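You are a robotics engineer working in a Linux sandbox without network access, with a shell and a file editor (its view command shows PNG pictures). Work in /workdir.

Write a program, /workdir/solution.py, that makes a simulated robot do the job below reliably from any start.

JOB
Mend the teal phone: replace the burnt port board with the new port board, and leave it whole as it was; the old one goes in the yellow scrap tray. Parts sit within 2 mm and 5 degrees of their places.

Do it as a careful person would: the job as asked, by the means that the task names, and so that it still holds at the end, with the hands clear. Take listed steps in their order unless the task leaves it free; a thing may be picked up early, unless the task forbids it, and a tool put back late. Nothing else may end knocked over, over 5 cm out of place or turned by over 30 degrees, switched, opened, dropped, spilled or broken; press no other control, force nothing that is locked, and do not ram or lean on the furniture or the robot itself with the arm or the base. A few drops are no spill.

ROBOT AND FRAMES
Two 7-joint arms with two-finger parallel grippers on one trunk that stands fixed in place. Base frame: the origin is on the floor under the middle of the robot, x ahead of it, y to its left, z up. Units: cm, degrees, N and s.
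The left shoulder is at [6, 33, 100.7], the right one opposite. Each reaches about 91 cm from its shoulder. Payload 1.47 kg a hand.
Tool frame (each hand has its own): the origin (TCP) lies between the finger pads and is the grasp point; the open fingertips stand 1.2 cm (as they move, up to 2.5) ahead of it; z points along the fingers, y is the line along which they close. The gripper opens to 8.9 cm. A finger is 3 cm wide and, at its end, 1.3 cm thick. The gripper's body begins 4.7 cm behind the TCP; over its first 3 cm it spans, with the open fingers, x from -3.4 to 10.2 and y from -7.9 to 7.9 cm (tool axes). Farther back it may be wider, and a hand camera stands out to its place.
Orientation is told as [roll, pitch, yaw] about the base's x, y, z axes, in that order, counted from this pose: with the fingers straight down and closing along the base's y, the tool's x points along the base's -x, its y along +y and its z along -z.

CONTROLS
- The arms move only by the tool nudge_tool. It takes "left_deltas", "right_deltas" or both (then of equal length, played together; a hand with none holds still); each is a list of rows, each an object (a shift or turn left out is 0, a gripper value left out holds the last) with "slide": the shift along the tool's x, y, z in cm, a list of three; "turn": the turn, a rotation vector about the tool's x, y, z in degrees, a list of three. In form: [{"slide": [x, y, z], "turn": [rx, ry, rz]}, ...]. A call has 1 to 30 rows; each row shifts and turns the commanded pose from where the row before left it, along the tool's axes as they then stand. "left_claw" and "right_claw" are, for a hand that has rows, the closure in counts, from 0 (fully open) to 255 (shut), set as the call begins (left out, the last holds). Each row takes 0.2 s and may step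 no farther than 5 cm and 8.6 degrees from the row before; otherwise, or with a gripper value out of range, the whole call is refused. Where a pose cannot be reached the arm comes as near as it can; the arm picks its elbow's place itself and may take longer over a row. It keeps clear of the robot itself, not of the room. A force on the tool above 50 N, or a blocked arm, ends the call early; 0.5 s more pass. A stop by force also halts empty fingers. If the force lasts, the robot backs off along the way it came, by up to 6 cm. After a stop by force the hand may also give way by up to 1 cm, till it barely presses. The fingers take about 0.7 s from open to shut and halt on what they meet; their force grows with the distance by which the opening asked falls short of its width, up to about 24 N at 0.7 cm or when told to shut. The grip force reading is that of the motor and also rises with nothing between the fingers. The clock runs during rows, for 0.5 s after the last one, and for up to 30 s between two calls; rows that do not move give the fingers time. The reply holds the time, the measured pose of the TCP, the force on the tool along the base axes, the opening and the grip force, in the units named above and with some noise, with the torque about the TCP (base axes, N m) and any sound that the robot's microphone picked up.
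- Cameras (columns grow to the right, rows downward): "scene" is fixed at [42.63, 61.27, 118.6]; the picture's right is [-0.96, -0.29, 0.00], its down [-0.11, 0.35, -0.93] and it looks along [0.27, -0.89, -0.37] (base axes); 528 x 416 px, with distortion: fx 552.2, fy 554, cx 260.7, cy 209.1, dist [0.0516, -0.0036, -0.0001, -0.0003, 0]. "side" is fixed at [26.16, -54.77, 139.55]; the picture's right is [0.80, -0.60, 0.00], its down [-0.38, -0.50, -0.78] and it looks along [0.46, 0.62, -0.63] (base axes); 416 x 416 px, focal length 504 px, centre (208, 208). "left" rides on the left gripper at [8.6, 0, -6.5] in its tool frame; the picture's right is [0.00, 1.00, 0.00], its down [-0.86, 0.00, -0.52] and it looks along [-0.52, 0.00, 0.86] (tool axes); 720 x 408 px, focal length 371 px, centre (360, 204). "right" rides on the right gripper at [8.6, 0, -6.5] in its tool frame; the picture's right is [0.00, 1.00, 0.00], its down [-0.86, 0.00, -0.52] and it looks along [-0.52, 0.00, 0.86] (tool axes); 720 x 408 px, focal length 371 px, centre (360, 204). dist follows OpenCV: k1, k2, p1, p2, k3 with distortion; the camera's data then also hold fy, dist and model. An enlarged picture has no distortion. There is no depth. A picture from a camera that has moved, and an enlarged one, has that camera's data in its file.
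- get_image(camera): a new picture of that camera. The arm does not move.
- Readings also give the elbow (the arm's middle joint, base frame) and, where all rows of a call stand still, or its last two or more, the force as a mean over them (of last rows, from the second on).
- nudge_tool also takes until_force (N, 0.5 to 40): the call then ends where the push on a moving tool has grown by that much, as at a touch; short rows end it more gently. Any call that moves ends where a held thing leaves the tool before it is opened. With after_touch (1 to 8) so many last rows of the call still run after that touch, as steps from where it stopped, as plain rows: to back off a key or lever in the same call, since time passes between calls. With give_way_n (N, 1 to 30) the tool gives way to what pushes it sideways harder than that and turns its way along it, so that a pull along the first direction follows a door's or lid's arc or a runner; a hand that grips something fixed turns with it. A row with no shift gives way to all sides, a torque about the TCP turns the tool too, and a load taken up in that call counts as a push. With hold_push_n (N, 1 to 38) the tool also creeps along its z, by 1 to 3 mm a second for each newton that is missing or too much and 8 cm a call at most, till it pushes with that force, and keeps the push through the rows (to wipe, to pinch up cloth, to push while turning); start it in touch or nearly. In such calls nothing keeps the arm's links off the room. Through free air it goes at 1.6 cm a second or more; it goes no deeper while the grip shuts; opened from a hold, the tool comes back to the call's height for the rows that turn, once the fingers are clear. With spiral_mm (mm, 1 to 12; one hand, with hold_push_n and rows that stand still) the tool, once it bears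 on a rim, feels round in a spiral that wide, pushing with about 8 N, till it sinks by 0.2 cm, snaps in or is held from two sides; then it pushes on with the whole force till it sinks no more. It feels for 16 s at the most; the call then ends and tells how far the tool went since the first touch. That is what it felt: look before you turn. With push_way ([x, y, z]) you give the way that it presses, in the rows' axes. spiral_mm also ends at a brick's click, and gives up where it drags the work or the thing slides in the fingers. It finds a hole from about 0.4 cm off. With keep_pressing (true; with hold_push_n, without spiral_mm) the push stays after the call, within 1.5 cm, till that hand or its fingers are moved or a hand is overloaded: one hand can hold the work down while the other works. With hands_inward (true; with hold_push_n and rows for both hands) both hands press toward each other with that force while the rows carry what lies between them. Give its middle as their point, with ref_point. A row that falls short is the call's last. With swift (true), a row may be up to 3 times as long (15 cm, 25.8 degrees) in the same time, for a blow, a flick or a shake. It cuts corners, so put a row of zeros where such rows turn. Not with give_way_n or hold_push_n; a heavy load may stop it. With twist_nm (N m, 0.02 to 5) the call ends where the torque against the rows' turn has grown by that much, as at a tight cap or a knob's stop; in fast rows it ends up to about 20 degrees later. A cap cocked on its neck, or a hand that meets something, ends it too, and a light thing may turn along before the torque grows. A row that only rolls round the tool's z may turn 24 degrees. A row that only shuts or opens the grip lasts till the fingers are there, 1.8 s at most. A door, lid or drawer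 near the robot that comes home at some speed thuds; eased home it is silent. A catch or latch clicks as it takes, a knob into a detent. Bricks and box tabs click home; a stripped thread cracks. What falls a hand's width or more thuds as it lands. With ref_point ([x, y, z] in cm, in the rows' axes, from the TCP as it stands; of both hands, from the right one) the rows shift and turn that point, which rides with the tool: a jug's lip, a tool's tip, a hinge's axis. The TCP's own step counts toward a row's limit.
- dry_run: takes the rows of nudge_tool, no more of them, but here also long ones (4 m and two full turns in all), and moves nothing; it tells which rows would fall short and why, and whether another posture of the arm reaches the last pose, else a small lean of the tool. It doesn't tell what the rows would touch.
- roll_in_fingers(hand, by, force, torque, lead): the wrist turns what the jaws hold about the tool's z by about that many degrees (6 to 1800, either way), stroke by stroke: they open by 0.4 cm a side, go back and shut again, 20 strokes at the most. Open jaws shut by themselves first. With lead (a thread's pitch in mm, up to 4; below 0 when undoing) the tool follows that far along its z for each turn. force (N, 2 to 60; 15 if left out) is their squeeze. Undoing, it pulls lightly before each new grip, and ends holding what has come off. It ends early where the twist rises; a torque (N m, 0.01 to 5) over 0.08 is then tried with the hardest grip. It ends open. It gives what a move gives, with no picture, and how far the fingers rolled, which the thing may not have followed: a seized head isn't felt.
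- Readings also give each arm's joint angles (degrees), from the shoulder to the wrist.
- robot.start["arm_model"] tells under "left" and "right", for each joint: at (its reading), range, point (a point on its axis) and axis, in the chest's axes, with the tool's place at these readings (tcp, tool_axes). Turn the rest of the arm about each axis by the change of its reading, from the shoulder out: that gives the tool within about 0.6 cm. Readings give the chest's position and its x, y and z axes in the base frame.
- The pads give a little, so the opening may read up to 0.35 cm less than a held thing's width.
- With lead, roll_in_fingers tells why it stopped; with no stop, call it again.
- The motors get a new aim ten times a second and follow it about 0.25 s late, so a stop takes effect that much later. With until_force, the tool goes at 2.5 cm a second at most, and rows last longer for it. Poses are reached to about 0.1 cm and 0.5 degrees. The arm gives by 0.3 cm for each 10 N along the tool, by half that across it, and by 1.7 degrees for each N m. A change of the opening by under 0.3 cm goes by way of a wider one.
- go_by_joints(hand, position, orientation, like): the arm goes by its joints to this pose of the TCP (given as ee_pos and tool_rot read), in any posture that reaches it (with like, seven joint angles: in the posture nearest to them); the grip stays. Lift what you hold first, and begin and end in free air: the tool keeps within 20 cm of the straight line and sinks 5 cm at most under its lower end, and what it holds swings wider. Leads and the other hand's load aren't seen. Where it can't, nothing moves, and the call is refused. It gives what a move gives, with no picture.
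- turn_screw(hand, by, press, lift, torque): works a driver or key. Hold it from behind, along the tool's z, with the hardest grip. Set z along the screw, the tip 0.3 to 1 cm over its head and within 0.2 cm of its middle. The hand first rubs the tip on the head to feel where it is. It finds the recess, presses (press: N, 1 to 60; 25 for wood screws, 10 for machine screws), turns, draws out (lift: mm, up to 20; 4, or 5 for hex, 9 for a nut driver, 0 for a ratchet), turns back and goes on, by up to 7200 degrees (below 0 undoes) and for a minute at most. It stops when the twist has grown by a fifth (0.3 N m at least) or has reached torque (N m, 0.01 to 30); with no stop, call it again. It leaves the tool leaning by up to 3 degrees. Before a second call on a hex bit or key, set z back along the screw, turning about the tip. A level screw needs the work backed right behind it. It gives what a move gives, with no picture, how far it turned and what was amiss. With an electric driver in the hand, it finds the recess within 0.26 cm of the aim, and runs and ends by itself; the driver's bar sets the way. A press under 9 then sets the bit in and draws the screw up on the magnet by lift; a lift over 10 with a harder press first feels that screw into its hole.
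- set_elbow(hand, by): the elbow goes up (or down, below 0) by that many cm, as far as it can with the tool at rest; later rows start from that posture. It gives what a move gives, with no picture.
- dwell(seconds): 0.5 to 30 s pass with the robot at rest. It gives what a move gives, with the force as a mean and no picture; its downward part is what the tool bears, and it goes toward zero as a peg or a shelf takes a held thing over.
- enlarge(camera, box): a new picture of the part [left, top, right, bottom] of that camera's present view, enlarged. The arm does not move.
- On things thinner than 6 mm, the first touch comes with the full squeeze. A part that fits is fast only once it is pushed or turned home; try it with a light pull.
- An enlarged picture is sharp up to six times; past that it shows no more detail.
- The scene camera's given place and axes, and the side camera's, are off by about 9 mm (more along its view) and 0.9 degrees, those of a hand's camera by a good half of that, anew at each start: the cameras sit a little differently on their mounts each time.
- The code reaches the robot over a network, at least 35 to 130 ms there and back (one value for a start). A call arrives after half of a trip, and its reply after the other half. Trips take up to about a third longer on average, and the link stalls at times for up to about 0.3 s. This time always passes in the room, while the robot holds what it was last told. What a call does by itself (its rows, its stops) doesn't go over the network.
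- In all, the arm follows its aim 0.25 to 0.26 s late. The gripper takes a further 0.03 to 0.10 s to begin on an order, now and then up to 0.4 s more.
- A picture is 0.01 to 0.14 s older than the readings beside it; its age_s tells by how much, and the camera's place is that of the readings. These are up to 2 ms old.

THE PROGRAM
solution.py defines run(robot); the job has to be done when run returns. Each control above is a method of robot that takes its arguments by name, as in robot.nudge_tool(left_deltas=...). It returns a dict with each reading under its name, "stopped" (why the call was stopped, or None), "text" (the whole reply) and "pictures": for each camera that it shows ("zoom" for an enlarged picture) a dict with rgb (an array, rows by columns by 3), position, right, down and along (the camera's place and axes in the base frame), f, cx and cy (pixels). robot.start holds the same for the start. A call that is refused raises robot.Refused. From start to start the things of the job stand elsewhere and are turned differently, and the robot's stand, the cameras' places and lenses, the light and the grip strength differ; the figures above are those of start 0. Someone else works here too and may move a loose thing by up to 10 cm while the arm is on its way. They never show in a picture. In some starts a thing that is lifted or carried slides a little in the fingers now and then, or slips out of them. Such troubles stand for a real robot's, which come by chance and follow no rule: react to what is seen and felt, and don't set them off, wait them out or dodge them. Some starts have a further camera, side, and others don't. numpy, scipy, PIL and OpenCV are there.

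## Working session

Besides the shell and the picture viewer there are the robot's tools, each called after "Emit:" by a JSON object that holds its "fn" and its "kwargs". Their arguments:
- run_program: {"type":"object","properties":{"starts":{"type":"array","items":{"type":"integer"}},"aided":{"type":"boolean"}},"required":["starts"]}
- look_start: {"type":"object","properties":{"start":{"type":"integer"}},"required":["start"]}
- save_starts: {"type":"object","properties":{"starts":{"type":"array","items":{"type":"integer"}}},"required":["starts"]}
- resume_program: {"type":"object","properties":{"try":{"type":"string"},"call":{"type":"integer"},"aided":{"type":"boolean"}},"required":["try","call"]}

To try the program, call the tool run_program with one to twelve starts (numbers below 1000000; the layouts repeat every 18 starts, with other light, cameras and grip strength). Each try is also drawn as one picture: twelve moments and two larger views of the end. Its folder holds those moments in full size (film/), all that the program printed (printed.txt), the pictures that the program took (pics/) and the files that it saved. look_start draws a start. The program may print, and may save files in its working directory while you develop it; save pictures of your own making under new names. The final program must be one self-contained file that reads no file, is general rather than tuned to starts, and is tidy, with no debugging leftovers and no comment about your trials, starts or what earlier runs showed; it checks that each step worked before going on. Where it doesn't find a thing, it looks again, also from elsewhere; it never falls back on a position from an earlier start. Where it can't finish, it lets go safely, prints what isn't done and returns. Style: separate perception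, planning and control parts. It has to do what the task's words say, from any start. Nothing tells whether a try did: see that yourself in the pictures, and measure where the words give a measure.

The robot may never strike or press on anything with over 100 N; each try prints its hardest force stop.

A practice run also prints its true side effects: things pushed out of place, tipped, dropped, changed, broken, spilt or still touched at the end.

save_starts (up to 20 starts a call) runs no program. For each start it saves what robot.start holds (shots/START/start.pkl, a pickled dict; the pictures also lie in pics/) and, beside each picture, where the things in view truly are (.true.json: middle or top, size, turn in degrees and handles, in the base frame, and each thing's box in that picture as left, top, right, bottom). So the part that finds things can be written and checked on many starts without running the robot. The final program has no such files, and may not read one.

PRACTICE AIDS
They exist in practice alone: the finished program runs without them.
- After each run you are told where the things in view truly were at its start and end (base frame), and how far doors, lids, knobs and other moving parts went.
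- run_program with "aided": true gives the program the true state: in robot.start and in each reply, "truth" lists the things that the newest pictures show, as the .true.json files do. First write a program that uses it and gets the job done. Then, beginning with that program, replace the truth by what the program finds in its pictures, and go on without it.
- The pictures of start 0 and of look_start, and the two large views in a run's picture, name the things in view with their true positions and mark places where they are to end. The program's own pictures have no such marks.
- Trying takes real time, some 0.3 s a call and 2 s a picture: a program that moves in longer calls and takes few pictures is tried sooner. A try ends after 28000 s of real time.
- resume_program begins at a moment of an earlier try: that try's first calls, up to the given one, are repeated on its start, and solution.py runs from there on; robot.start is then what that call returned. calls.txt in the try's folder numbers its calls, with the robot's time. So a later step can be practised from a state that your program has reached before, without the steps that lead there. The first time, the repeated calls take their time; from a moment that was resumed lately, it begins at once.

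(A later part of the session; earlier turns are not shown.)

```bash
cd /workdir; cat src/40_planning.py src/50_control.py
```

```text
# ======================================================================
# Planning
# ======================================================================

FINGER_GAP = 0.5
SHUT_HAND, OPEN_HAND = (np.r_[finger_boxes(opening, opening, margin=0.1), GRIPPER_BODY] for opening in (0, WIDE_OPEN))
Grip = namedtuple("Grip", "in_hand width cost firm")
Target = namedtuple("Target", "place cost")
Carry = namedtuple("Carry", "arm grip target goal", defaults=(None,))
Push = namedtuple("Push", "arm start end on_top target goal", defaults=(None,))


class Bench:
    """Where the phone and the loose things were last seen."""

    def __init__(self, phone):
        self.phone, self.level = phone, phone[2, 3] - PHONE_HEIGHT
        self.fast = {COVER, BATTERY, FRAME, BURNT_BOARD}
        self.places = {part: self.seat(part) for part in self.fast}
        self.mat = Mat(phone, self.level)
        self.failed_grips, self.pushes = [], []

    def seat(self, part):
        return self.phone @ SEATS[part]

    def note(self, thing, place):
        self.places[thing] = at_height(place, max(place[2, 3], self.level))
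        if thing is NEW_BOARD and tilt_of(place) < 3 and abs(place[2, 3] - self.level - REST.high[2]) < 0.3:
            self.places[REST] = shifted(levelled(place), -UP * REST.high[2])

    def heights(self, thing):
        """The heights at which a thing may lie: on the mat, and a part also on something or on the phone."""
        return self.level + np.array([0, REST.high[2], PHONE_HEIGHT] if thing.holds else [0])

    def obstacles(self, but=None):
        """The boxes of the phone and of the loose things but one, each set with its frame."""
        return [(self.phone, PHONE.boxes)] + [(place, TRAY_WALLS if thing is TRAY else thing.boxes)
                                              for thing, place in self.places.items() if thing is not but]

    def is_clear(self, frame, boxes, but=None):
        """Whether the boxes miss every obstacle, the table, and the room behind the mat, where tall things stand."""
        corners = apply(frame, corners_of(boxes))
        return (corners[:, 2].min() > self.level and corners[:, 0].max() < self.mat.high[0] + 12
                and not any(boxes_meet(frame, boxes, *obstacle) for obstacle in self.obstacles(but)))

    def can_lie(self, thing, place):
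        """Whether a place that pictures suggest is a possible one: neither in the air nor within the phone."""
        buried = boxes_meet(pose(thing.centre(place) + 0.1 * UP), np.zeros((1, 2, 3)), self.phone, PHONE.boxes)
        return -0.8 < thing.lowest(place) - self.level < PHONE_HEIGHT + 1.2 and not buried

    def neighbours(self, part):
        """The loose things that lie within a finger's width of the part."""
        return [thing for thing, place in self.places.items() if thing is not part and thing not in self.fast
                and boxes_meet(self.places[part], np.array([(part.low - 3, part.high + 3)]), place, thing.boxes)]

    def safe_height(self, but=None):
        """The height above which a thing may be carried anywhere."""
        return 0.6 + max(apply(place, corners_of(boxes))[:, 2].max() for place, boxes in self.obstacles(but))

    def room(self, but):
        """For each cell of the mat, how far it is from anything else; the back is left free for the hand."""
        grid = self.mat.grid
        bare = self.mat.bare & (grid[..., 0] < self.mat.high[0] - 2)
        for place, boxes in self.obstacles(but):
            local = apply(inverse(levelled(place)), grid)[..., :2]
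            bare &= ((local < boxes[:, 0, :2].min(0)) | (local > boxes[:, 1, :2].max(0))).any(2)
        return ndimage.distance_transform_edt(np.pad(bare, 1))[1:-1, 1:-1] * Mat.CELL


def viewpoints(arm, point, floor, distance, yaw, slant, sight=CLEAR_SIGHT):
    """Poses within reach and above the floor from which the hand's camera sees the point.

    The first is nearest to the yaw and to the slant of the line of sight that are asked for.
    sight is that line's angle from the fingers' direction, toward them and sideways.
    """
    line = turn((0, -sight[0], 0)) @ turn((sight[1], 0, 0)) @ UP
    options = itertools.product(range(30, 301, 15), range(-10, 41, 10))
    for yaw, slant in sorted(options, key=lambda option: abs(option[0] - yaw) + 3 * abs(option[1] - slant)):
        rotation = turn(UP * arm.sign * yaw) @ turn((0, sight[0] - slant, 0)) @ FINGERS_DOWN
        position = point - rotation @ (distance * line + CAMERA_MOUNT[:3, 3])
        tool = pose(np.maximum(position, (-np.inf, -np.inf, floor)), rotation)
        if arm.slack(tool) > 1.5:
            yield tool


def lowest_point(part, grip, tool):
    """The height of the lowest point of the hand and of the part in it."""
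    hand = apply(tool, corners_of(np.r_[finger_boxes(grip.width, grip.width + 2 * FINGER_GAP), GRIPPER_BODY]))
    return min(part.lowest(tool @ grip.in_hand), hand[:, 2].min())


def overhead(bench, part, grip, tool, more=0.0):
    """The tool's pose raised so that the part and the hand pass over everything."""
    return shifted(tool, UP * (max(bench.safe_height(part) - lowest_point(part, grip, tool), 1.0) + more))


def by_way_of_upright(tool):
    """A hand that leans far is turned about the vertical only once it is upright."""
    return [upright(tool)] if norm(yaw_and_lean(tool)[1]) > 40 else []


def grips(part, flipped, pitches=(0, 7, -7, 20, -20, 35), rolls=(0, 4, -4, 10, -10)):
    """The ways to hold a part; each is a list of the same grip at lesser and lesser depth."""
    face = pose(UP * part.high[2]) if flipped else pose(rotation=FINGERS_DOWN)
    for (rank, hold), yaw, pitch, roll in itertools.product(enumerate(part.holds), (0, 180), pitches, rolls):
        foot = pose((hold.x, hold.y, 0)) @ face @ flat(0, 0, 0, hold.yaw + yaw)
        corner = FINGER_HALF_WIDTH * np.clip(pitch / 30, -1, 1)
        sunk = (FINGER_HALF_WIDTH - abs(corner)) * abs(math.sin(math.radians(pitch)))
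        tips = pose(rotation=turn((roll, 0, 0)) @ turn((0, pitch, 0))) @ pose((corner, 0, -tip_reach(hold.width)))
        cost = 6 * (rank > 0) + 12 * (not hold.firm) + rank + abs(pitch) + 2 * abs(roll)
        firm = hold.firm and abs(pitch) < 10 and not roll
        highest = min(0.4 * part.high[2], 0.6 * part.high[2] - hold.width / 2 * abs(math.sin(math.radians(roll))))
        if highest > 0.07:
            yield [Grip(inverse(foot @ pose(-UP * (rise + sunk)) @ tips), hold.width, cost + 30 * rise, firm)
                   for rise in np.arange(0.07, highest + 0.01, 0.07)]


def has_room(bench, part, tool, width, margin=0.0):
    """Whether the hand can close on the part, and open again, without meeting anything else."""
    return bench.is_clear(tool, np.r_[finger_boxes(width, width + 2 * FINGER_GAP, margin), GRIPPER_BODY], part)


def grip_cost(bench, arm, part, place, grip):
    """How awkward it is to hold the part so at this place; infinite where it can't be done."""
    tool = place @ inverse(grip.in_hand)
    above = shifted(tool, 7 * UP)
    slack = min(arm.slack(stop) for stop in (tool, above, *by_way_of_upright(above)))
    if slack < 0.3 or not has_room(bench, part, tool, grip.width):
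        return math.inf
    tight = not has_room(bench, part, tool, grip.width, margin=0.3)
    failures = sum((np.abs(difference(tool, failed)) < (0.8, 0.8, 0.8, 6, 6, 15)).all()
                   for failed in bench.failed_grips)
    return 3 * max(0, 2.5 - slack) + 4 * tight + 5 * failures


def pick_ups(bench, arms, part, options):
    """The cheapest grips by which the part can be taken where it lies; arms gives each arm's own cost."""
    place, ways = bench.places[part], []
    for arm, arm_cost in arms.items():
        own = []
        for depths in sorted(options, key=lambda depths: depths[0].cost):
            if len(own) < 20 and arm.slack(place @ inverse(depths[0].in_hand)) > 0:
                costs = ((grip_cost(bench, arm, part, place, grip), grip) for grip in depths)
                own += itertools.islice(((arm_cost + grip.cost + cost, arm, grip)
                                         for cost, grip in costs if cost < math.inf), 1)
        ways += own
    return sorted(ways, key=lambda way: way[0])


def best_move(bench, part, ways, targets):
    """The cheapest way to carry the part to one of the targets in one go, or None."""
    best, lowest = None, math.inf
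    for (pick_cost, arm, grip), target in sorted(itertools.product(ways, targets),
                                                 key=lambda pair: pair[0][0] + pair[1].cost):
        if pick_cost + target.cost >= lowest:
            break
        yaws = [arm.wound(yaw_and_lean(place @ inverse(grip.in_hand))[0])
                for place in (bench.places[part], target.place)]
        cost = pick_cost + target.cost + 0.04 * abs(yaws[1] - yaws[0])
        if cost < lowest:
            overhang = part.lowest(target.place) - lowest_point(part, grip, target.place @ inverse(grip.in_hand))
            place = shifted(target.place, UP * 1.1 * overhang)
            if (cost := cost + 10 * overhang + grip_cost(bench, arm, part, place, grip)) < lowest:
                best, lowest = Carry(arm, grip, place), cost
    return best


def mat_spots(bench, part, yaws):
    """Places for the part on the bare mat, the same side up as now; they cost more where the fingers are cramped."""
    place, room = bench.places[part], bench.room(part)
    fingers = np.abs(turn(UP * part.holds[0].yaw)[:2, 1]) * (FINGER_GAP + FINGER_THICKNESS)
    cells, side_up = ground_grid((0, 0), part.radius + 2, Mat.CELL, 0), part.side_up(is_flipped(place))
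    for yaw in yaws:
        own, wide = (ndimage.minimum_filter(room, footprint=(np.abs(cells @ turn(UP * yaw))[..., :2] <= half).all(2),
                                            mode="constant")[::2, ::2]
                     for half in (part.high[:2], part.high[:2] + fingers))
        for point, margin in zip(bench.mat.grid[::2, ::2][own > 0.9], wide[own > 0.9]):
            cramped = 2.5 * max(0, 3 - margin) + 15 * (margin < 0.9)
            yield Target(flat(*point, yaw) @ side_up, norm(point[:2] - place[:2, 3]) + cramped)


def cheapest(targets, condition, count=60):
    return list(itertools.islice(filter(condition, sorted(targets, key=lambda target: target.cost)), count))


def reach_test(bench, part):
    """A test whether an arm can take the part's best hold at a spot, and easily reach further places with it."""
    best = [depths[0] for depths in itertools.islice(grips(part, is_flipped(bench.places[part]), [0], [0]), 2)]

    def reaches(arm, spot, *further, margin=0.0):
        return any(all(arm.slack(place @ inverse(grip.in_hand)) > 1.5 for place in (spot, *further))
                   and has_room(bench, part, spot @ inverse(grip.in_hand), grip.width, margin) for grip in best)

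    return reaches


class Aside:
    """The goal of lying flat on the mat."""

    words = "onto the mat"

    def __init__(self, bench, part):
        self.bench, self.part, self.things = bench, part, [part]

    def is_met(self):
        place = self.bench.places[self.part]
        return abs(place[2, 2]) > 0.998 and abs(self.part.lowest(place) - self.bench.level) < 0.25

    def targets(self, arms):
        """Spots from which the same hand can put the part back, or else any that it reaches."""
        bench, part = self.bench, self.part
        spots = [Target(spot.place, spot.cost + 3 * (turned != 0))
                 for turned in (0, 90, -90) for spot in mat_spots(bench, part, [yaw_of(bench.phone) + turned])]
        reaches = reach_test(bench, part)
        return (cheapest(spots, lambda spot: any(reaches(arm, spot.place, bench.seat(part)) for arm in arms))
                or cheapest(spots, lambda spot: any(reaches(arm, spot.place) for arm in arms)))


class InTray(Aside):
    """The goal of lying in the scrap tray."""

    words = "into the scrap tray"

    def __init__(self, bench, part):
        super().__init__(bench, part)
        self.things = [TRAY, part]

    def is_met(self):
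        corners = apply(inverse(self.bench.places[TRAY]) @ self.bench.places[self.part], self.part.corners)
        return (np.abs(corners[:, :2]) < TRAY.high[:2] - 0.1).all() and corners[:, 2].min() < TRAY_FLOOR + 0.3

    def targets(self, arms):
        side_up = self.part.side_up(is_flipped(self.bench.places[self.part]))
        return [Target(self.bench.places[TRAY] @ flat(x, y, TRAY_FLOOR, yaw) @ side_up, 3 * math.hypot(x, y))
                for x, y in ((0, 0), (1.5, 0), (-1.5, 0), (0, 0.8), (0, -0.8)) for yaw in range(0, 360, 45)]


class InSeat(Aside):
    """The goal of sitting in its place in the phone; all parts but the board snap in."""

    words = "into its place"

    def __init__(self, bench, part):
        super().__init__(bench, part)
        self.things = [BURNT_BOARD, part]

    def is_within(self, *limits):
        return (np.abs(difference(self.bench.seat(self.part), self.bench.places[self.part])) < limits).all()

    def is_met(self):
        return (self.part is NEW_BOARD or self.part in self.bench.fast) and self.is_within(0.14, 0.14, 0.18, 2, 2, 3)

    def targets(self, arms):
        return [Target(self.bench.seat(self.part), 0)]


def plan_relay(bench, arms, part, ways, goals):
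    """A move to a place on the mat from which one of the arms can go on to a goal, or as near one as it gets."""
    able, reaches = {arm for _, arm, _ in ways}, reach_test(bench, part)
    spots = [Target(spot.place, spot.cost + 1.2 * norm(spot.place[:2, 3] - goals[0].place[:2, 3]))
             for spot in mat_spots(bench, part, range(0, 360, 45))]
    spots = [spot for spot in spots if any(reaches(arm, spot.place) for arm in able)]
    onward = cheapest(spots, lambda spot: any(reaches(arm, spot.place, goal.place) for arm in arms for goal in goals))
    return best_move(bench, part, ways, onward or cheapest(spots, lambda spot: any(
        reaches(arm, spot.place) and arm.slack_at(goals[0].place[:3, 3]) > -4 for arm in arms)))


def shut_tips_at(arm, point, yaw, lean):
    """The tool's pose that has the shut fingertips at the point, pointing away from the shoulder by lean."""
    rotation = tool_rotation(yaw, lean * unit(np.cross(point - arm.shoulder, UP)))
    edge = FINGER_HALF_WIDTH * math.sin(math.radians(lean))
    return pose(point + UP * edge - rotation[:, 2] * tip_reach(0), rotation)


def drags(bench, arm, part, target, lean):
    """Ways to slide the part to the target under the shut fingertips, the best first."""
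    place = levelled(bench.places[part])
    top = part.centre(bench.places[part]) + UP * part.high[2] / 2
    change = at_height(target, place[2, 3]) @ inverse(place)
    offsets = sorted(itertools.product((0, -0.8, 0.8, -1.6, 1.6), (0, -1, 1), [0]), key=norm)
    yaws = sorted(yaw_of(place) + np.arange(0, 360, 45), key=lambda yaw: abs(yaw % 360 - 180))
    for offset, yaw in itertools.product(offsets, yaws):
        start = shut_tips_at(arm, top + place[:3, :3] @ offset, yaw, lean)
< truncated lines 284-290 >
...y, _ = (target - place)[:3, 3]
    bearing = math.degrees(math.atan2(y, x))
    course = flat(*part.centre(place)[:2], part.lowest(place), bearing)
    first, last = (apply(inverse(course) @ stop, part.corners)[:, 0].min() - FINGER_HALF_WIDTH
                   for stop in (place, target))
    for aside, rise, yaw in itertools.product((0, -1, 1, -2.2, 2.2), np.arange(0.1, 3, 0.2), (bearing, bearing + 180)):
        start = shut_tips_at(arm, apply(course, (first - 0.5, aside, rise)), yaw, lean)
        if boxes_meet(shifted(start, course[:3, :3] @ (1.3, 0, 0.12)), SHUT_HAND, place, part.boxes):
            yield Push(arm, start, shifted(start, course[:3, 0] * max(last - first + 0.5, 1.5)), False, target)


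def plan_push(kind, bench, arms, part, target):
    """The first push of a kind that one of the arms can make without meeting anything else, or None."""
    for lean, arm in itertools.product((0, 15, 30), sorted(arms, key=arms.get)):
        if -5 < arm.slack(shut_tips_at(arm, bench.places[part][:3, 3], 180, lean)) < (5 if lean else math.inf):
            for push in kind(bench, arm, part, target, lean):
                stops = push.start, shifted(push.start, (push.end - push.start)[:3, 3] / 2), push.end
                if all(arm.slack(shifted(tool, 2 * UP)) > 1 and bench.is_clear(tool, SHUT_HAND, part)
                       for tool in stops):
                    return push
    return None


def ways_out(bench, part):
    """Where a push may take the part along the mat, and which kind of push; each with its cost."""
    def misses_phone(place):
        return not boxes_meet(shifted(place, 0.2 * UP), part.boxes, bench.phone, PHONE.boxes)

    place = bench.places[part]
    level = shifted(levelled(place), UP * (part.lowest(place) - part.lowest(levelled(place))))
    slippery = part.radius + 1.5 * norm(difference(place, level)[3:])
    options = [(shoves, bearing, 0, 5 * (bearing % 90 > 0)) for bearing in range(0, 360, 45)]
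    options += [(drags, bearing, turned, min(slippery, 20) + abs(turned) / 10)
                for bearing in range(0, 360, 30) for turned in (0, -30, 30)]
    for (kind, bearing, turned, cost), distance in itertools.product(options, (1.5, 2.5, 3.5, 5, 7, 10)):
        way = turn(UP * (yaw_of(level) + bearing)) @ (distance, 0, 0)
        ends = (shifted(nudged(start, (0, 0, 0, 0, 0, turned)), way) for start in (level, place))
        halfway, target = shifted(place, way / 2), next(filter(misses_phone, ends), None)
        if target is not None and misses_phone(halfway) and bench.mat.holds(target):
            tried = sum(push.on_top == (kind is drags) and norm((push.target - target)[:2, 3]) < 0.7 * distance
                        for push in bench.pushes)
            crowded = sum(not bench.is_clear(shifted(stop, 0.2 * UP), part.boxes, part) for stop in (halfway, target))
            may_topple = unit(way) @ place[:3, 2] > 0.4 and 40 < tilt_of(place) < 80
            yield cost + distance + 8 * tried + 5 * crowded + 30 * may_topple, kind, target


def plan_way_out(bench, arms, part):
    """A push that brings a leaning or hemmed-in part to where the fingers get round it, or else just elsewhere."""
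    place = bench.places[part]
    holds = [depths[-1] for depths in grips(part, is_flipped(place), [0], [0])]
    best, lowest = None, math.inf
    for cost, kind, target in sorted(ways_out(bench, part), key=lambda way: way[0])[:150]:
        if cost < lowest:
            tools = ((target @ inverse(grip.in_hand), grip.width) for grip in holds)
            if not any(max(arm.slack(tool) for arm in arms) > 1.5 and has_room(bench, part, tool, width, margin=0.3)
                       for tool, width in tools):
                cost += 24 - 2.5 * min(norm((target - place)[:2, 3]), 4)
            if cost < lowest and (push := plan_push(kind, bench, arms, part, target)):
                best, lowest = push, cost
    return best


def stands(bench, arm, part, grip):
    """Places where a part that was taken upside down leans past the vertical, so that it topples the right way up."""
    room = bench.room(part)[::4, ::4]
    for yaw in (40, 65, 90, 270, 295):
        tool = pose(rotation=turn(UP * arm.sign * yaw) @ turn((0, -43, 0)) @ FINGERS_DOWN)
        foot = (*part.centre(tool @ grip.in_hand)[:2], lowest_point(part, grip, tool) - 0.1)
        for point in bench.mat.grid[::4, ::4][room > 2 * part.radius]:
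            yield Target(shifted(tool @ grip.in_hand, point - foot), norm(point[:2] - bench.places[part][:2, 3]))


def plan_turn_over(bench, arms, part, ways):
    """A move that turns the part right side up, or else one to a place that leaves the leaning hand room for it."""
    def reaching_out(arm, place, grip):
        tool = place @ inverse(grip.in_hand)
        return tool[:2, 2] @ unit(tool[:2, 3] - arm.shoulder[:2]) > 0.3

    # The part has to jut out past the fingertips, though not so far that only its end is held.
    options = [depths for depths in grips(part, True, [62], [0]) if 3 < apply(depths[0].in_hand, part.middle)[2] < 4]
    for way in pick_ups(bench, arms, part, options):
        _, arm, grip = way
        if reaching_out(arm, bench.places[part], grip):
            if move := best_move(bench, part, [way], list(stands(bench, arm, part, grip))):
                return move
    return best_move(bench, part, ways, cheapest(mat_spots(bench, part, range(0, 360, 45)), lambda spot: any(
        reaching_out(arm, spot.place, depths[0]) and grip_cost(bench, arm, part, spot.place, depths[0]) < 4.5
        for arm in arms for depths in options), count=12))


def plan_carry(bench, arms, goal):
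    """A way to take the part to its goal, or else nearer to it; None if there is none."""
    part, to_seat, flipped = goal.part, isinstance(goal, InSeat), is_flipped(bench.places[goal.part])
    ways = pick_ups(bench, arms, part, list(grips(part, flipped)))
    if not ways:
        return None
    if to_seat and flipped:
        return plan_turn_over(bench, arms, part, ways)
    targets = goal.targets({arm for _, arm, _ in ways})
    if move := best_move(bench, part, [way for way in ways if way[2].firm or not to_seat], targets):
        return move._replace(goal=goal)
    return plan_relay(bench, arms, part, ways, targets[:8]) if targets else None


def plan_move(bench, arms, goal):
    """The part's next move, with the goal if it leads straight there; None if there is no way."""
    part = goal.part
    if part is NEW_BOARD and goal.is_within(0.6, 0.6, 0.4, 12, 12, 12):
        if move := plan_push(drags, bench, arms, part, bench.seat(part)):
            return move._replace(goal=goal)
    return plan_carry(bench, arms, goal) or plan_way_out(bench, arms, part)
# ======================================================================
# Control
# ======================================================================

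class Setback(Exception):
    """A step went wrong in a way that a fresh look and another attempt may put right."""


class Unfinished(Exception):
    """The job can't be taken further."""


class Hand:
    """Moves one hand and keeps track of the pose that it was last told to take."""

    def __init__(self, robot, side):
        self.robot, self.side = robot, side
        self.arm, self.eye = Arm(robot.start, side), Eye()
        self.reply = robot.start
        self.aim = self.pose
        self.held_width = None
        self.snapped = self.stuck = False

    def reading(self, name):
        return self.reply[f"{self.side}_{name}"]

    @property
    def pose(self):
        angles = Rotation.from_euler("xyz", self.reading("tool_rot"), degrees=True)
        return pose(self.reading("ee_pos"), angles.as_matrix() @ FINGERS_DOWN)

    @property
    def opening(self):
        return self.reading("gripper_width")

    def steps(self, start, end, speed):
        """The poses of the rows that lead from start to end, at 0.2 s a row."""
        (yaw0, lean0), (yaw1, lean1) = yaw_and_lean(start), yaw_and_lean(end)
        yaw0, yaw1 = self.arm.wound(yaw0), self.arm.wound(yaw1)
        way = end[:3, 3] - start[:3, 3]
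        count = max(1, math.ceil(max(5 * norm(way) / speed, (abs(yaw1 - yaw0) + norm(lean1 - lean0)) / 8.2)))
        return [pose(start[:3, 3] + way * share,
                     tool_rotation(yaw0 + (yaw1 - yaw0) * share, lean0 + (lean1 - lean0) * share))
                for share in np.arange(1, count + 1) / count]

    def move(self, *targets, speed=20.0, rest=0, opening=None, **options):
        """Goes through the targets; tells whether the move was ended by a touch."""
        path = [self.aim]
        for target in targets:
            path += self.steps(path[-1], target, speed)
        path += [path[-1]] * rest
        if opening is not None:
            options[f"{self.side}_claw"] = round(float(np.interp(opening, OPENINGS, CLAW_COUNTS)))
        return any(self.play(path[first:first + 31], options) for first in range(0, len(path) - 1, 30))

    def play(self, path, options):
        changes = [difference(a, b) for a, b in zip(path, path[1:])]
        rows = [{"slide": change[:3].tolist(), "turn": change[3:].tolist()} for change in changes]
        self.reply = self.robot.nudge_tool(**{f"{self.side}_deltas": rows}, **options)
        text, stopped = self.reply["text"], self.reply["stopped"] or ""
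        heard = " ".join(line for line in text.splitlines() if line.startswith("heard"))
        for sound in re.findall("snap|click|pop", heard):
            self.snapped = sound != "pop"
        touched, short = "row's line" in stopped, "out of reach" in text
        if touched or "hold_push_n" in options:
            way = unit(path[-1][:3, 3] - path[0][:3, 3]) if touched else path[-1][:3, 2]
            base = path[0] if touched else path[-1]
            self.aim = shifted(base, way * (way @ (self.pose[:3, 3] - base[:3, 3])))
        else:
            self.aim = self.pose if stopped or short else path[-1]
        if "left the tool" in stopped or self.held_width and self.opening < self.held_width - 0.25:
            self.held_width = None
            raise Setback("the part slipped out of the fingers")
        if short or stopped and not touched:
            self.stuck = True
            raise Setback(stopped or f"the {self.side} hand fell short")
        return touched

    def go_to(self, station):
        """Goes up, and then by the joints to a pose in free air, in a posture that is good to go on from."""
        (x, y, z, yaw), posture = station
        target = pose((x, self.arm.sign * y, z), tool_rotation(self.arm.sign * yaw))
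        if norm(difference(self.pose, target)) < 2:
            return
        if self.aim[2, 3] < z - 9:
            with contextlib.suppress(Setback):
                self.move(shifted(self.aim, (-2, 0, z - 8 - self.aim[2, 3])))
        try:
            self.reply = self.robot.go_by_joints(hand=self.side, position=target[:3, 3].tolist(),
                                                 orientation=[0, 0, self.arm.sign * yaw], like=list(posture))
        except self.robot.Refused:
            self.move(target)
        self.aim, self.stuck = self.pose, False
        if self.reply["stopped"]:
            raise Setback(self.reply["stopped"])

    def trust_reading(self, share):
        """In free air, moves the tracked aim toward where the hand is measured to be."""
        self.aim = nudged(self.aim, share * difference(self.aim, self.pose))

    def settle(self, target):
        """Goes to the target and corrects what is missed, till that is under a millimetre or the hand touches."""
        for _ in range(6):
            if self.move(target, speed=1.5, until_force=4):
                return
            miss = difference(target, self.pose)
            if norm(miss[:2]) < 0.065 and abs(miss[2]) < 0.08 and norm(miss[3:]) < 0.7:
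                return
            self.trust_reading(0.55)

    def lift_off(self, *targets):
        """Goes into free air, where the aim can be told from the reading again after a push."""
        self.move(*targets, speed=5, rest=1)
        if abs(self.aim[2, 3] - self.pose[2, 3]) > 0.12:
            self.trust_reading(1.0)

    def press(self, force):
        self.move(rest=5, hold_push_n=force)

    def feel_round(self, radius):
        """Pushes lightly while going round in a widening spiral and back, so that a part finds its way in."""
        turns = np.linspace(0, 1, 25)[1:]
        spiral = radius * turns * np.exp(6j * np.pi * turns)
        self.move(*(shifted(self.aim, (point.real, point.imag, 0)) for point in spiral), self.aim,
                  rest=2, hold_push_n=3)

    def squeeze(self, width):
        """Grips a thing of that width; small things more gently."""
        self.move(rest=3, opening=width - (0.4 if width < 2 else 0.8))
        if abs(self.opening - width) > 0.22 or self.reading("gripper_force") < 3:
            self.release(width)
            raise Setback("the fingers missed the part")
        self.held_width, self.snapped = self.opening, False

    def release(self, width):
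        self.held_width = None
        self.move(rest=3, opening=width + 2 * FINGER_GAP)

    def look(self, point=None, radius=math.inf):
        """A picture, enlarged so that it just holds the radius round the point."""
        if point is not None:
            x, y, depth = apply(inverse(nudged(self.pose @ CAMERA_MOUNT, self.eye.error)), point)
            lens = self.robot.start["pictures"][self.side]
            size = np.array(lens["rgb"].shape[1::-1])
            share = max(2 * lens["f"] * radius / depth / size[1], 1 / 6)
            if share < 0.9:
                middle = np.array([lens["cx"], lens["cy"]]) + lens["f"] * np.array([x, y]) / depth
                corner = np.clip(middle - size * share / 2, 0, size * (1 - share))
                box = np.r_[corner, corner + size * share].round().astype(int).tolist()
                return self.view(self.robot.enlarge(camera=self.side, box=box)["pictures"]["zoom"])
        return self.view(self.robot.get_image(camera=self.side)["pictures"][self.side])

    def view(self, picture):
        return View(picture, self.pose, self.eye, self.opening)


class Hands:
    """The two hands; one works while the other is parked."""

    def __init__(self, robot):
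        self.both = [Hand(robot, side) for side in ("left", "right")]
        self.working = None

    def use(self, arm):
        hand, other = sorted(self.both, key=lambda hand: hand.arm is not arm)
        if hand is not self.working:
            other.go_to(PARKED)
            self.working = hand
            hand.go_to(READY)
        return hand

    def use_for(self, point, slack):
        """Keeps to the working hand if it holds something or has that much reach left at the point."""
        if self.working and (self.working.held_width or self.working.arm.slack_at(point) > slack):
            return self.working
        return self.use(max((hand.arm for hand in self.both), key=lambda arm: arm.slack_at(point)))
```

```bash
cd /workdir; cat src/60_scout.py src/70_mover.py src/90_job.py
```

```text
class Scout:
    """Takes the pictures that tell where things are, and keeps the bench up to date."""

    # Distance, yaw, slant and line of sight; they differ widely so that every error of the mount shows.
    CALIBRATION_VIEWS = ((17, 30, 30, (15, 0)), (27, 75, 10, (36, 20)), (15, 105, 40, (40, 0)),
                         (23, 135, 0, (12, -25)), (19, 180, 30, (38, 0)), (28, 210, 20, (15, 25)),
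                         (17, 255, 0, (20, 0)), (24, 285, 30, (30, -20)))
    AHEAD = np.array([62.0, 0.0, 75.0])

    def __init__(self, hands):
        self.hands, self.bench = hands, None
        self.known, self.lost = set(), set()

    def view_from(self, point, radius, *station):
        """A list of one picture of the point; an empty one if no such view is within reach."""
        hand, floor = self.hands.working, 3.5 + (self.bench.safe_height() if self.bench else point[2] + 2)
        tool = next((tool for tool in viewpoints(hand.arm, point, floor, *station)
                     if not self.bench or self.bench.is_clear(tool, OPEN_HAND)), None)
        if tool is None:
            return []
        via = [at_height(hand.aim, floor)] if hand.aim[2, 3] < floor - 0.5 else []
        hand.move(*via, tool, rest=2, opening=None if hand.held_width else WIDE_OPEN)
        return [hand.look(point, radius)]

    def overview(self, point, distance):
        self.hands.use_for(point, slack=-10)
        return [view for side in (-1, 1)
                for view in self.view_from(point + (0, side * distance / 6, 0), math.inf, distance, 180, 0)]

    def survey_mat(self):
        views = self.overview(self.bench.phone[:3, 3] + (5, 0, -PHONE_HEIGHT), 36)
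        self.bench.mat.update(views)
        self.known.add(self.bench.mat)
        return views

    def calibrate(self, thing, guess, heights):
        """Learns the working camera's mount from a thing that lies level; gives the thing's place, or None."""
        eye = self.hands.working.eye
        views = self.view_from(thing.centre(guess), thing.radius + 3, 18 + thing.radius, 180, 0)
        rough = identify(thing, views, guess, heights) if views else Fit(guess, 0.0)
        if rough.quality < LIKELY or tilt_of(rough.place) > 12:
            return None
        for station in self.CALIBRATION_VIEWS:
            views += self.view_from(thing.centre(rough.place), thing.radius + 2, *station)
        found = calibrate_eye(thing, views, levelled(rough.place))
        eye.calibrated = found.quality > LIKELY
        eye.error *= eye.calibrated
        return found.place if eye.calibrated else None

    def prepare_camera(self):
        """Calibrates the working camera if it isn't yet, on the largest part that lies near enough."""
        hand, bench = self.hands.working, self.bench
        for part in (COVER, FRAME, BATTERY, NEW_BOARD):
            if not hand.eye.calibrated and part in bench.places and hand.arm.slack_at(bench.places[part][:3, 3]) > -4:
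                self.calibrate(part, bench.places[part], bench.heights(part))

    def examine(self, thing, guess):
        """Looks closely at a guessed place; gives the thing's exact place, or None if it isn't there."""
        centre = thing.centre(guess)
        hand = self.hands.use_for(centre, slack=-8)
        if self.bench is None:
            return self.calibrate(thing, guess, guess[2, 3] + np.array([-2, 0, 2]))
        self.prepare_camera()
        yaw = np.clip(abs(hand.arm.wound(yaw_and_lean(hand.aim)[0])), 70, 260)
        views = [view for aside, slant in ((-40, 30), (0, 0), (40, 30))
                 for view in self.view_from(centre, thing.radius + 1, 15 + 1.1 * thing.radius, yaw + aside, slant)]
        for view in views:
            view.screens.append((self.bench.phone, PHONE_BODY))
        found = identify(thing, views, guess, self.bench.heights(thing)) if views else Fit(guess, 0.0)
        return found.place if found.quality > LIKELY and self.bench.can_lie(thing, found.place) else None

    def lookouts(self, first):
        """Wide pictures, each set with its middle and reach: of one place, and then of the whole bench."""
        yield self.overview(first, 24), first, 12
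        for x, y in itertools.product((3, -10), (0, -24, 24)):
            point = np.r_[self.AHEAD[:2] + (x, y), first[2]]
            yield self.overview(point, 33), point, 22

    def search(self, thing, pictures, heights, flips=(False,)):
        """Goes through sets of wide pictures, and looks closely at what is likeliest in each."""
        for views, centre, reach in pictures:
            candidates = scan(thing, views, centre, reach, heights, flips) if views else []
            for guess, score in candidates[:3]:
                if score > 0.6 * candidates[0].score and (place := self.examine(thing, guess)) is not None:
                    return place
        raise Unfinished(f"the {thing.name} was not found")

    def locate(self, thing):
        """Brings a thing's place up to date, looking where it was last and then farther off."""
        bench = self.bench
        last = bench.places[thing]
        place = None if thing in self.lost else self.examine(thing, last)
        if place is None:
            flips = thing.flips if thing in self.lost else (False,)
            place = self.search(thing, self.lookouts(np.r_[last[:2, 3], bench.level]), bench.heights(thing), flips)
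        bench.note(thing, place)
        for other in bench.neighbours(thing) if thing in self.lost else ():
            if other not in self.known and (place := self.examine(other, bench.places[other])) is not None:
                bench.note(other, place)
                self.known.add(other)
        self.known.add(thing)
        self.lost.discard(thing)

    def lose(self, part):
        """Notes that a part may be anywhere and any way up, and may have shifted other loose things."""
        self.lost.add(part)
        self.known &= self.bench.fast

    def confirm(self, thing):
        """Checks from where the hand is that a thing still lies where it was seen."""
        place = self.bench.places[thing]
        found = fit(thing, place, [self.hands.working.look(thing.centre(place), thing.radius + 0.6)], LYING)
        if found.quality < 0.6 * LIKELY or norm(found.place[:3, 3] - place[:3, 3]) > 0.3 + 0.04 * thing.radius:
            self.known.discard(thing)
            raise Setback(f"the {thing.name} is no longer where it was")

    def find_everything(self):
        """Finds the phone exactly, and the tray and the new board well enough to keep clear of them."""
        views = [hand.view(hand.robot.start["pictures"][hand.side]) for hand in self.hands.both]
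        for view in views:
            view.eye.balance(view)
        pictures = itertools.chain([(views, self.AHEAD, 33)], self.lookouts(self.AHEAD))
        self.bench = bench = Bench(levelled(self.search(COVER, pictures, self.AHEAD[2] + np.arange(-11, 12, 2))))
        self.known = set(bench.places)
        views, centre = self.survey_mat(), np.r_[bench.phone[:2, 3], bench.level]
        for thing, height in ((TRAY, bench.level), (NEW_BOARD, bench.level + REST.high[2])):
            likeliest = [place for place, score in scan(thing, views, centre, 34, [height])[:1] if score > 0.15]
            bench.note(thing, likeliest[0] if likeliest else self.search(thing, self.lookouts(centre), [height]))
        return bench


class Mover:
    """Carries out planned moves with the working hand."""

    SNAP_FORCES = (12, 15, 18)

    def __init__(self, hands, scout):
        self.hands, self.scout, self.bench = hands, scout, scout.bench

    @property
    def hand(self):
        return self.hands.working

    def take(self, part, grip):
        """Grips the part; gives the grip as it has turned out."""
        hand, bench = self.hand, self.bench
        tool = bench.places[part] @ inverse(grip.in_hand)
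        bench.failed_grips.append(tool)
        stops = [overhead(bench, part, grip, stop, more=2.5) for stop in by_way_of_upright(tool) + [tool]]
        hand.move(*stops, shifted(stops[-1], -2 * UP), rest=1, opening=grip.width + 2 * FINGER_GAP)
        if part not in bench.fast:
            self.scout.confirm(part)
        hand.settle(shifted(tool, UP * (part.high[2] + 0.1)))
        hand.settle(tool)
        if hand.pose[2, 3] > tool[2, 3] + 0.2:
            raise Setback(f"the fingers met something beside the {part.name}")
        if hand.reading("wrist_force")[2] > 2:
            hand.move(shifted(hand.aim, UP * 0.14))
        hand.squeeze(grip.width)
        bench.fast.discard(part)
        off_plan = (inverse(hand.pose) @ bench.places[part] - grip.in_hand)[:3, 3]
        return grip._replace(in_hand=shifted(grip.in_hand, off_plan * (1, 0, 1)))

    def carry(self, part, grip, end):
        start = self.hand.aim
        first, *others = (overhead(self.bench, part, grip, stop)
                          for stop in [start, *by_way_of_upright(start), *by_way_of_upright(end), end])
        self.hand.move(first, speed=3)
        self.hand.move(*others, speed=14, rest=1)

    def set_down(self, tool):
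        if not self.hand.move(shifted(tool, UP * 0.4), speed=2.5, until_force=3):
            self.hand.move(shifted(tool, -UP * 0.3), speed=0.8, until_force=2.5)

    def seat(self, part, tool):
        """Lets the part into its seat and presses it home; tries again if it doesn't snap or sink in."""
        hand = self.hand
        for trial, force in enumerate(self.SNAP_FORCES):
            hand.lift_off(shifted(tool, UP * (part.high[2] + 0.2)))
            hand.settle(shifted(tool, UP * 0.8 * part.high[2]))
            hand.move(shifted(tool, UP * 0.15), speed=1.5, until_force=3)
            if part in (NEW_BOARD, BATTERY) or trial:
                hand.feel_round(0.2 + 0.02 * part.radius)
            if part is not NEW_BOARD:
                hand.press(force)
            if hand.snapped or part is NEW_BOARD and hand.pose[2, 3] < tool[2, 3] + 0.08:
                return

    def transfer(self, part, move):
        hand, bench = self.hand, self.bench
        grip = self.take(part, move.grip)
        tool = move.target @ inverse(grip.in_hand)
        try:
            self.carry(part, grip, tool)
            if isinstance(move.goal, InTray):
                self.scout.confirm(TRAY)
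            if isinstance(move.goal, InSeat):
                self.seat(part, tool)
            else:
                self.set_down(tool)
        except Setback:
            bench.failed_grips += [tool] * hand.stuck
            bench.places[part] = flat(*part.centre(hand.pose @ grip.in_hand)[:2], bench.level)
            self.scout.lose(part)
            raise
        bench.failed_grips.pop()
        bench.places[part] = levelled(move.target)
        hand.release(hand.held_width)
        above = overhead(bench, part, grip, hand.aim, more=2)
        hand.lift_off(above, *by_way_of_upright(above))
        if isinstance(move.goal, InSeat) and part is not NEW_BOARD:
            if not hand.snapped:
                raise Setback(f"the {part.name} did not snap in")
            bench.fast.add(part)

    def push(self, part, move):
        """Slides the part along with the shut fingers, under their tips or ahead of them."""
        hand, bench = self.hand, self.bench
        bench.pushes.append(move)
        above = at_height(move.start, bench.safe_height() + 3.5)
        hand.move(shifted(above, 2 * UP), above, rest=1, opening=WIDE_OPEN)
        self.scout.confirm(part)
        hand.move(rest=4, opening=0)
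        hand.move(shifted(move.start, -UP * 0.8 * move.on_top), speed=1.5, until_force=2)
        how = {"hold_push_n": 1 + part.radius} if move.on_top else {"until_force": 6}
        hand.move(at_height(move.end, hand.aim[2, 3]), speed=1.5, rest=1, **how)
        bench.places[part] = move.target
        if move.goal:
            hand.feel_round(0.3)
        else:
            self.scout.lose(part)
        hand.lift_off(at_height(hand.aim, above[2, 3] + 1))

    def make(self, part, move):
        self.scout.known -= {part, self.bench.mat}
        self.push(part, move) if isinstance(move, Push) else self.transfer(part, move)

    def back_off(self):
        """Sets down whatever the working hand holds and takes the hand up."""
        hand = self.hand
        if hand.held_width:
            with contextlib.suppress(Setback):
                hand.move(at_height(hand.aim, self.bench.level), speed=2, until_force=3)
            hand.release(hand.opening)
        with contextlib.suppress(Setback):
            above = at_height(hand.aim, max(self.bench.safe_height() + 5, hand.aim[2, 3] + 1))
            hand.lift_off(above, *by_way_of_upright(above))
        if hand.stuck:
            hand.go_to(READY)


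# ======================================================================
# The job
# ======================================================================

class Repair:
    """Takes the phone apart, swaps its port board and puts it together again."""

    ATTEMPTS, MOVES = 12, 20

    def __init__(self, hands):
        self.hands, self.scout = hands, Scout(hands)
        self.bench = self.scout.find_everything()
        self.mover = Mover(hands, self.scout)

    def advance(self, goal):
        """Looks, and makes the next move toward the goal; tells whether it was seen to be met instead."""
        scout, bench, part = self.scout, self.bench, goal.part
        for thing in goal.things:
            if thing not in scout.known:
                scout.locate(thing)
        if goal.is_met():
            if isinstance(goal, InSeat):
                bench.places[part] = bench.seat(part)
            return True
        arms = {hand.arm: 15 * (hand is not self.hands.working) for hand in self.hands.both}
        move = plan_move(bench, arms, goal)
        if bench.mat not in scout.known and not (move and isinstance(move.goal, (InSeat, InTray))):
            scout.survey_mat()
            move = plan_move(bench, arms, goal)
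        if move is None:
            raise Unfinished(f"no way was found to bring the {part.name} {goal.words}")
        if move.arm is not self.hands.working.arm:
            self.hands.use(move.arm)
            scout.prepare_camera()
            if part not in bench.fast:
                scout.known.discard(part)
                return False
        self.mover.make(part, move)
        return False

    def attempt(self, goal):
        """Works toward the goal; tells whether it was met before anything went wrong."""
        try:
            if any(self.advance(goal) for _ in range(self.MOVES)):
                return True
        except Setback as setback:
            print(f"Starting over with the {goal.part.name}: {setback}.")
            self.mover.back_off()
            return False
        raise Unfinished(f"the {goal.part.name} came no nearer to going {goal.words}")

    def reach(self, goal):
        if not any(self.attempt(goal) for _ in range(self.ATTEMPTS)):
            raise Unfinished(f"the {goal.part.name} could not be brought {goal.words}")

    def fit_board_under_frame(self):
        """The board lies loose till the frame is on, so it is checked again after any mishap with the frame."""
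        for _ in range(self.ATTEMPTS):
            self.reach(InSeat(self.bench, NEW_BOARD))
            if self.attempt(InSeat(self.bench, FRAME)):
                return
            self.reach(Aside(self.bench, FRAME))
            self.scout.known.discard(NEW_BOARD)
        raise Unfinished("the frame could not be put on")

    def run(self):
        for part in (COVER, BATTERY, FRAME):
            self.reach(Aside(self.bench, part))
        self.reach(InTray(self.bench, BURNT_BOARD))
        self.fit_board_under_frame()
        for part in (BATTERY, COVER):
            self.reach(InSeat(self.bench, part))
        self.scout.known -= {TRAY, BURNT_BOARD}
        self.reach(InTray(self.bench, BURNT_BOARD))


def run(robot):
    hands = Hands(robot)
    try:
        Repair(hands).run()
        print("The phone is whole again with its new port board, and the burnt one is in the scrap tray.")
    except (Unfinished, Setback) as reason:
        print(f"The repair is not finished: {reason}.")
    if hands.working:
        with contextlib.suppress(Setback):
            hands.working.go_to(READY)
```

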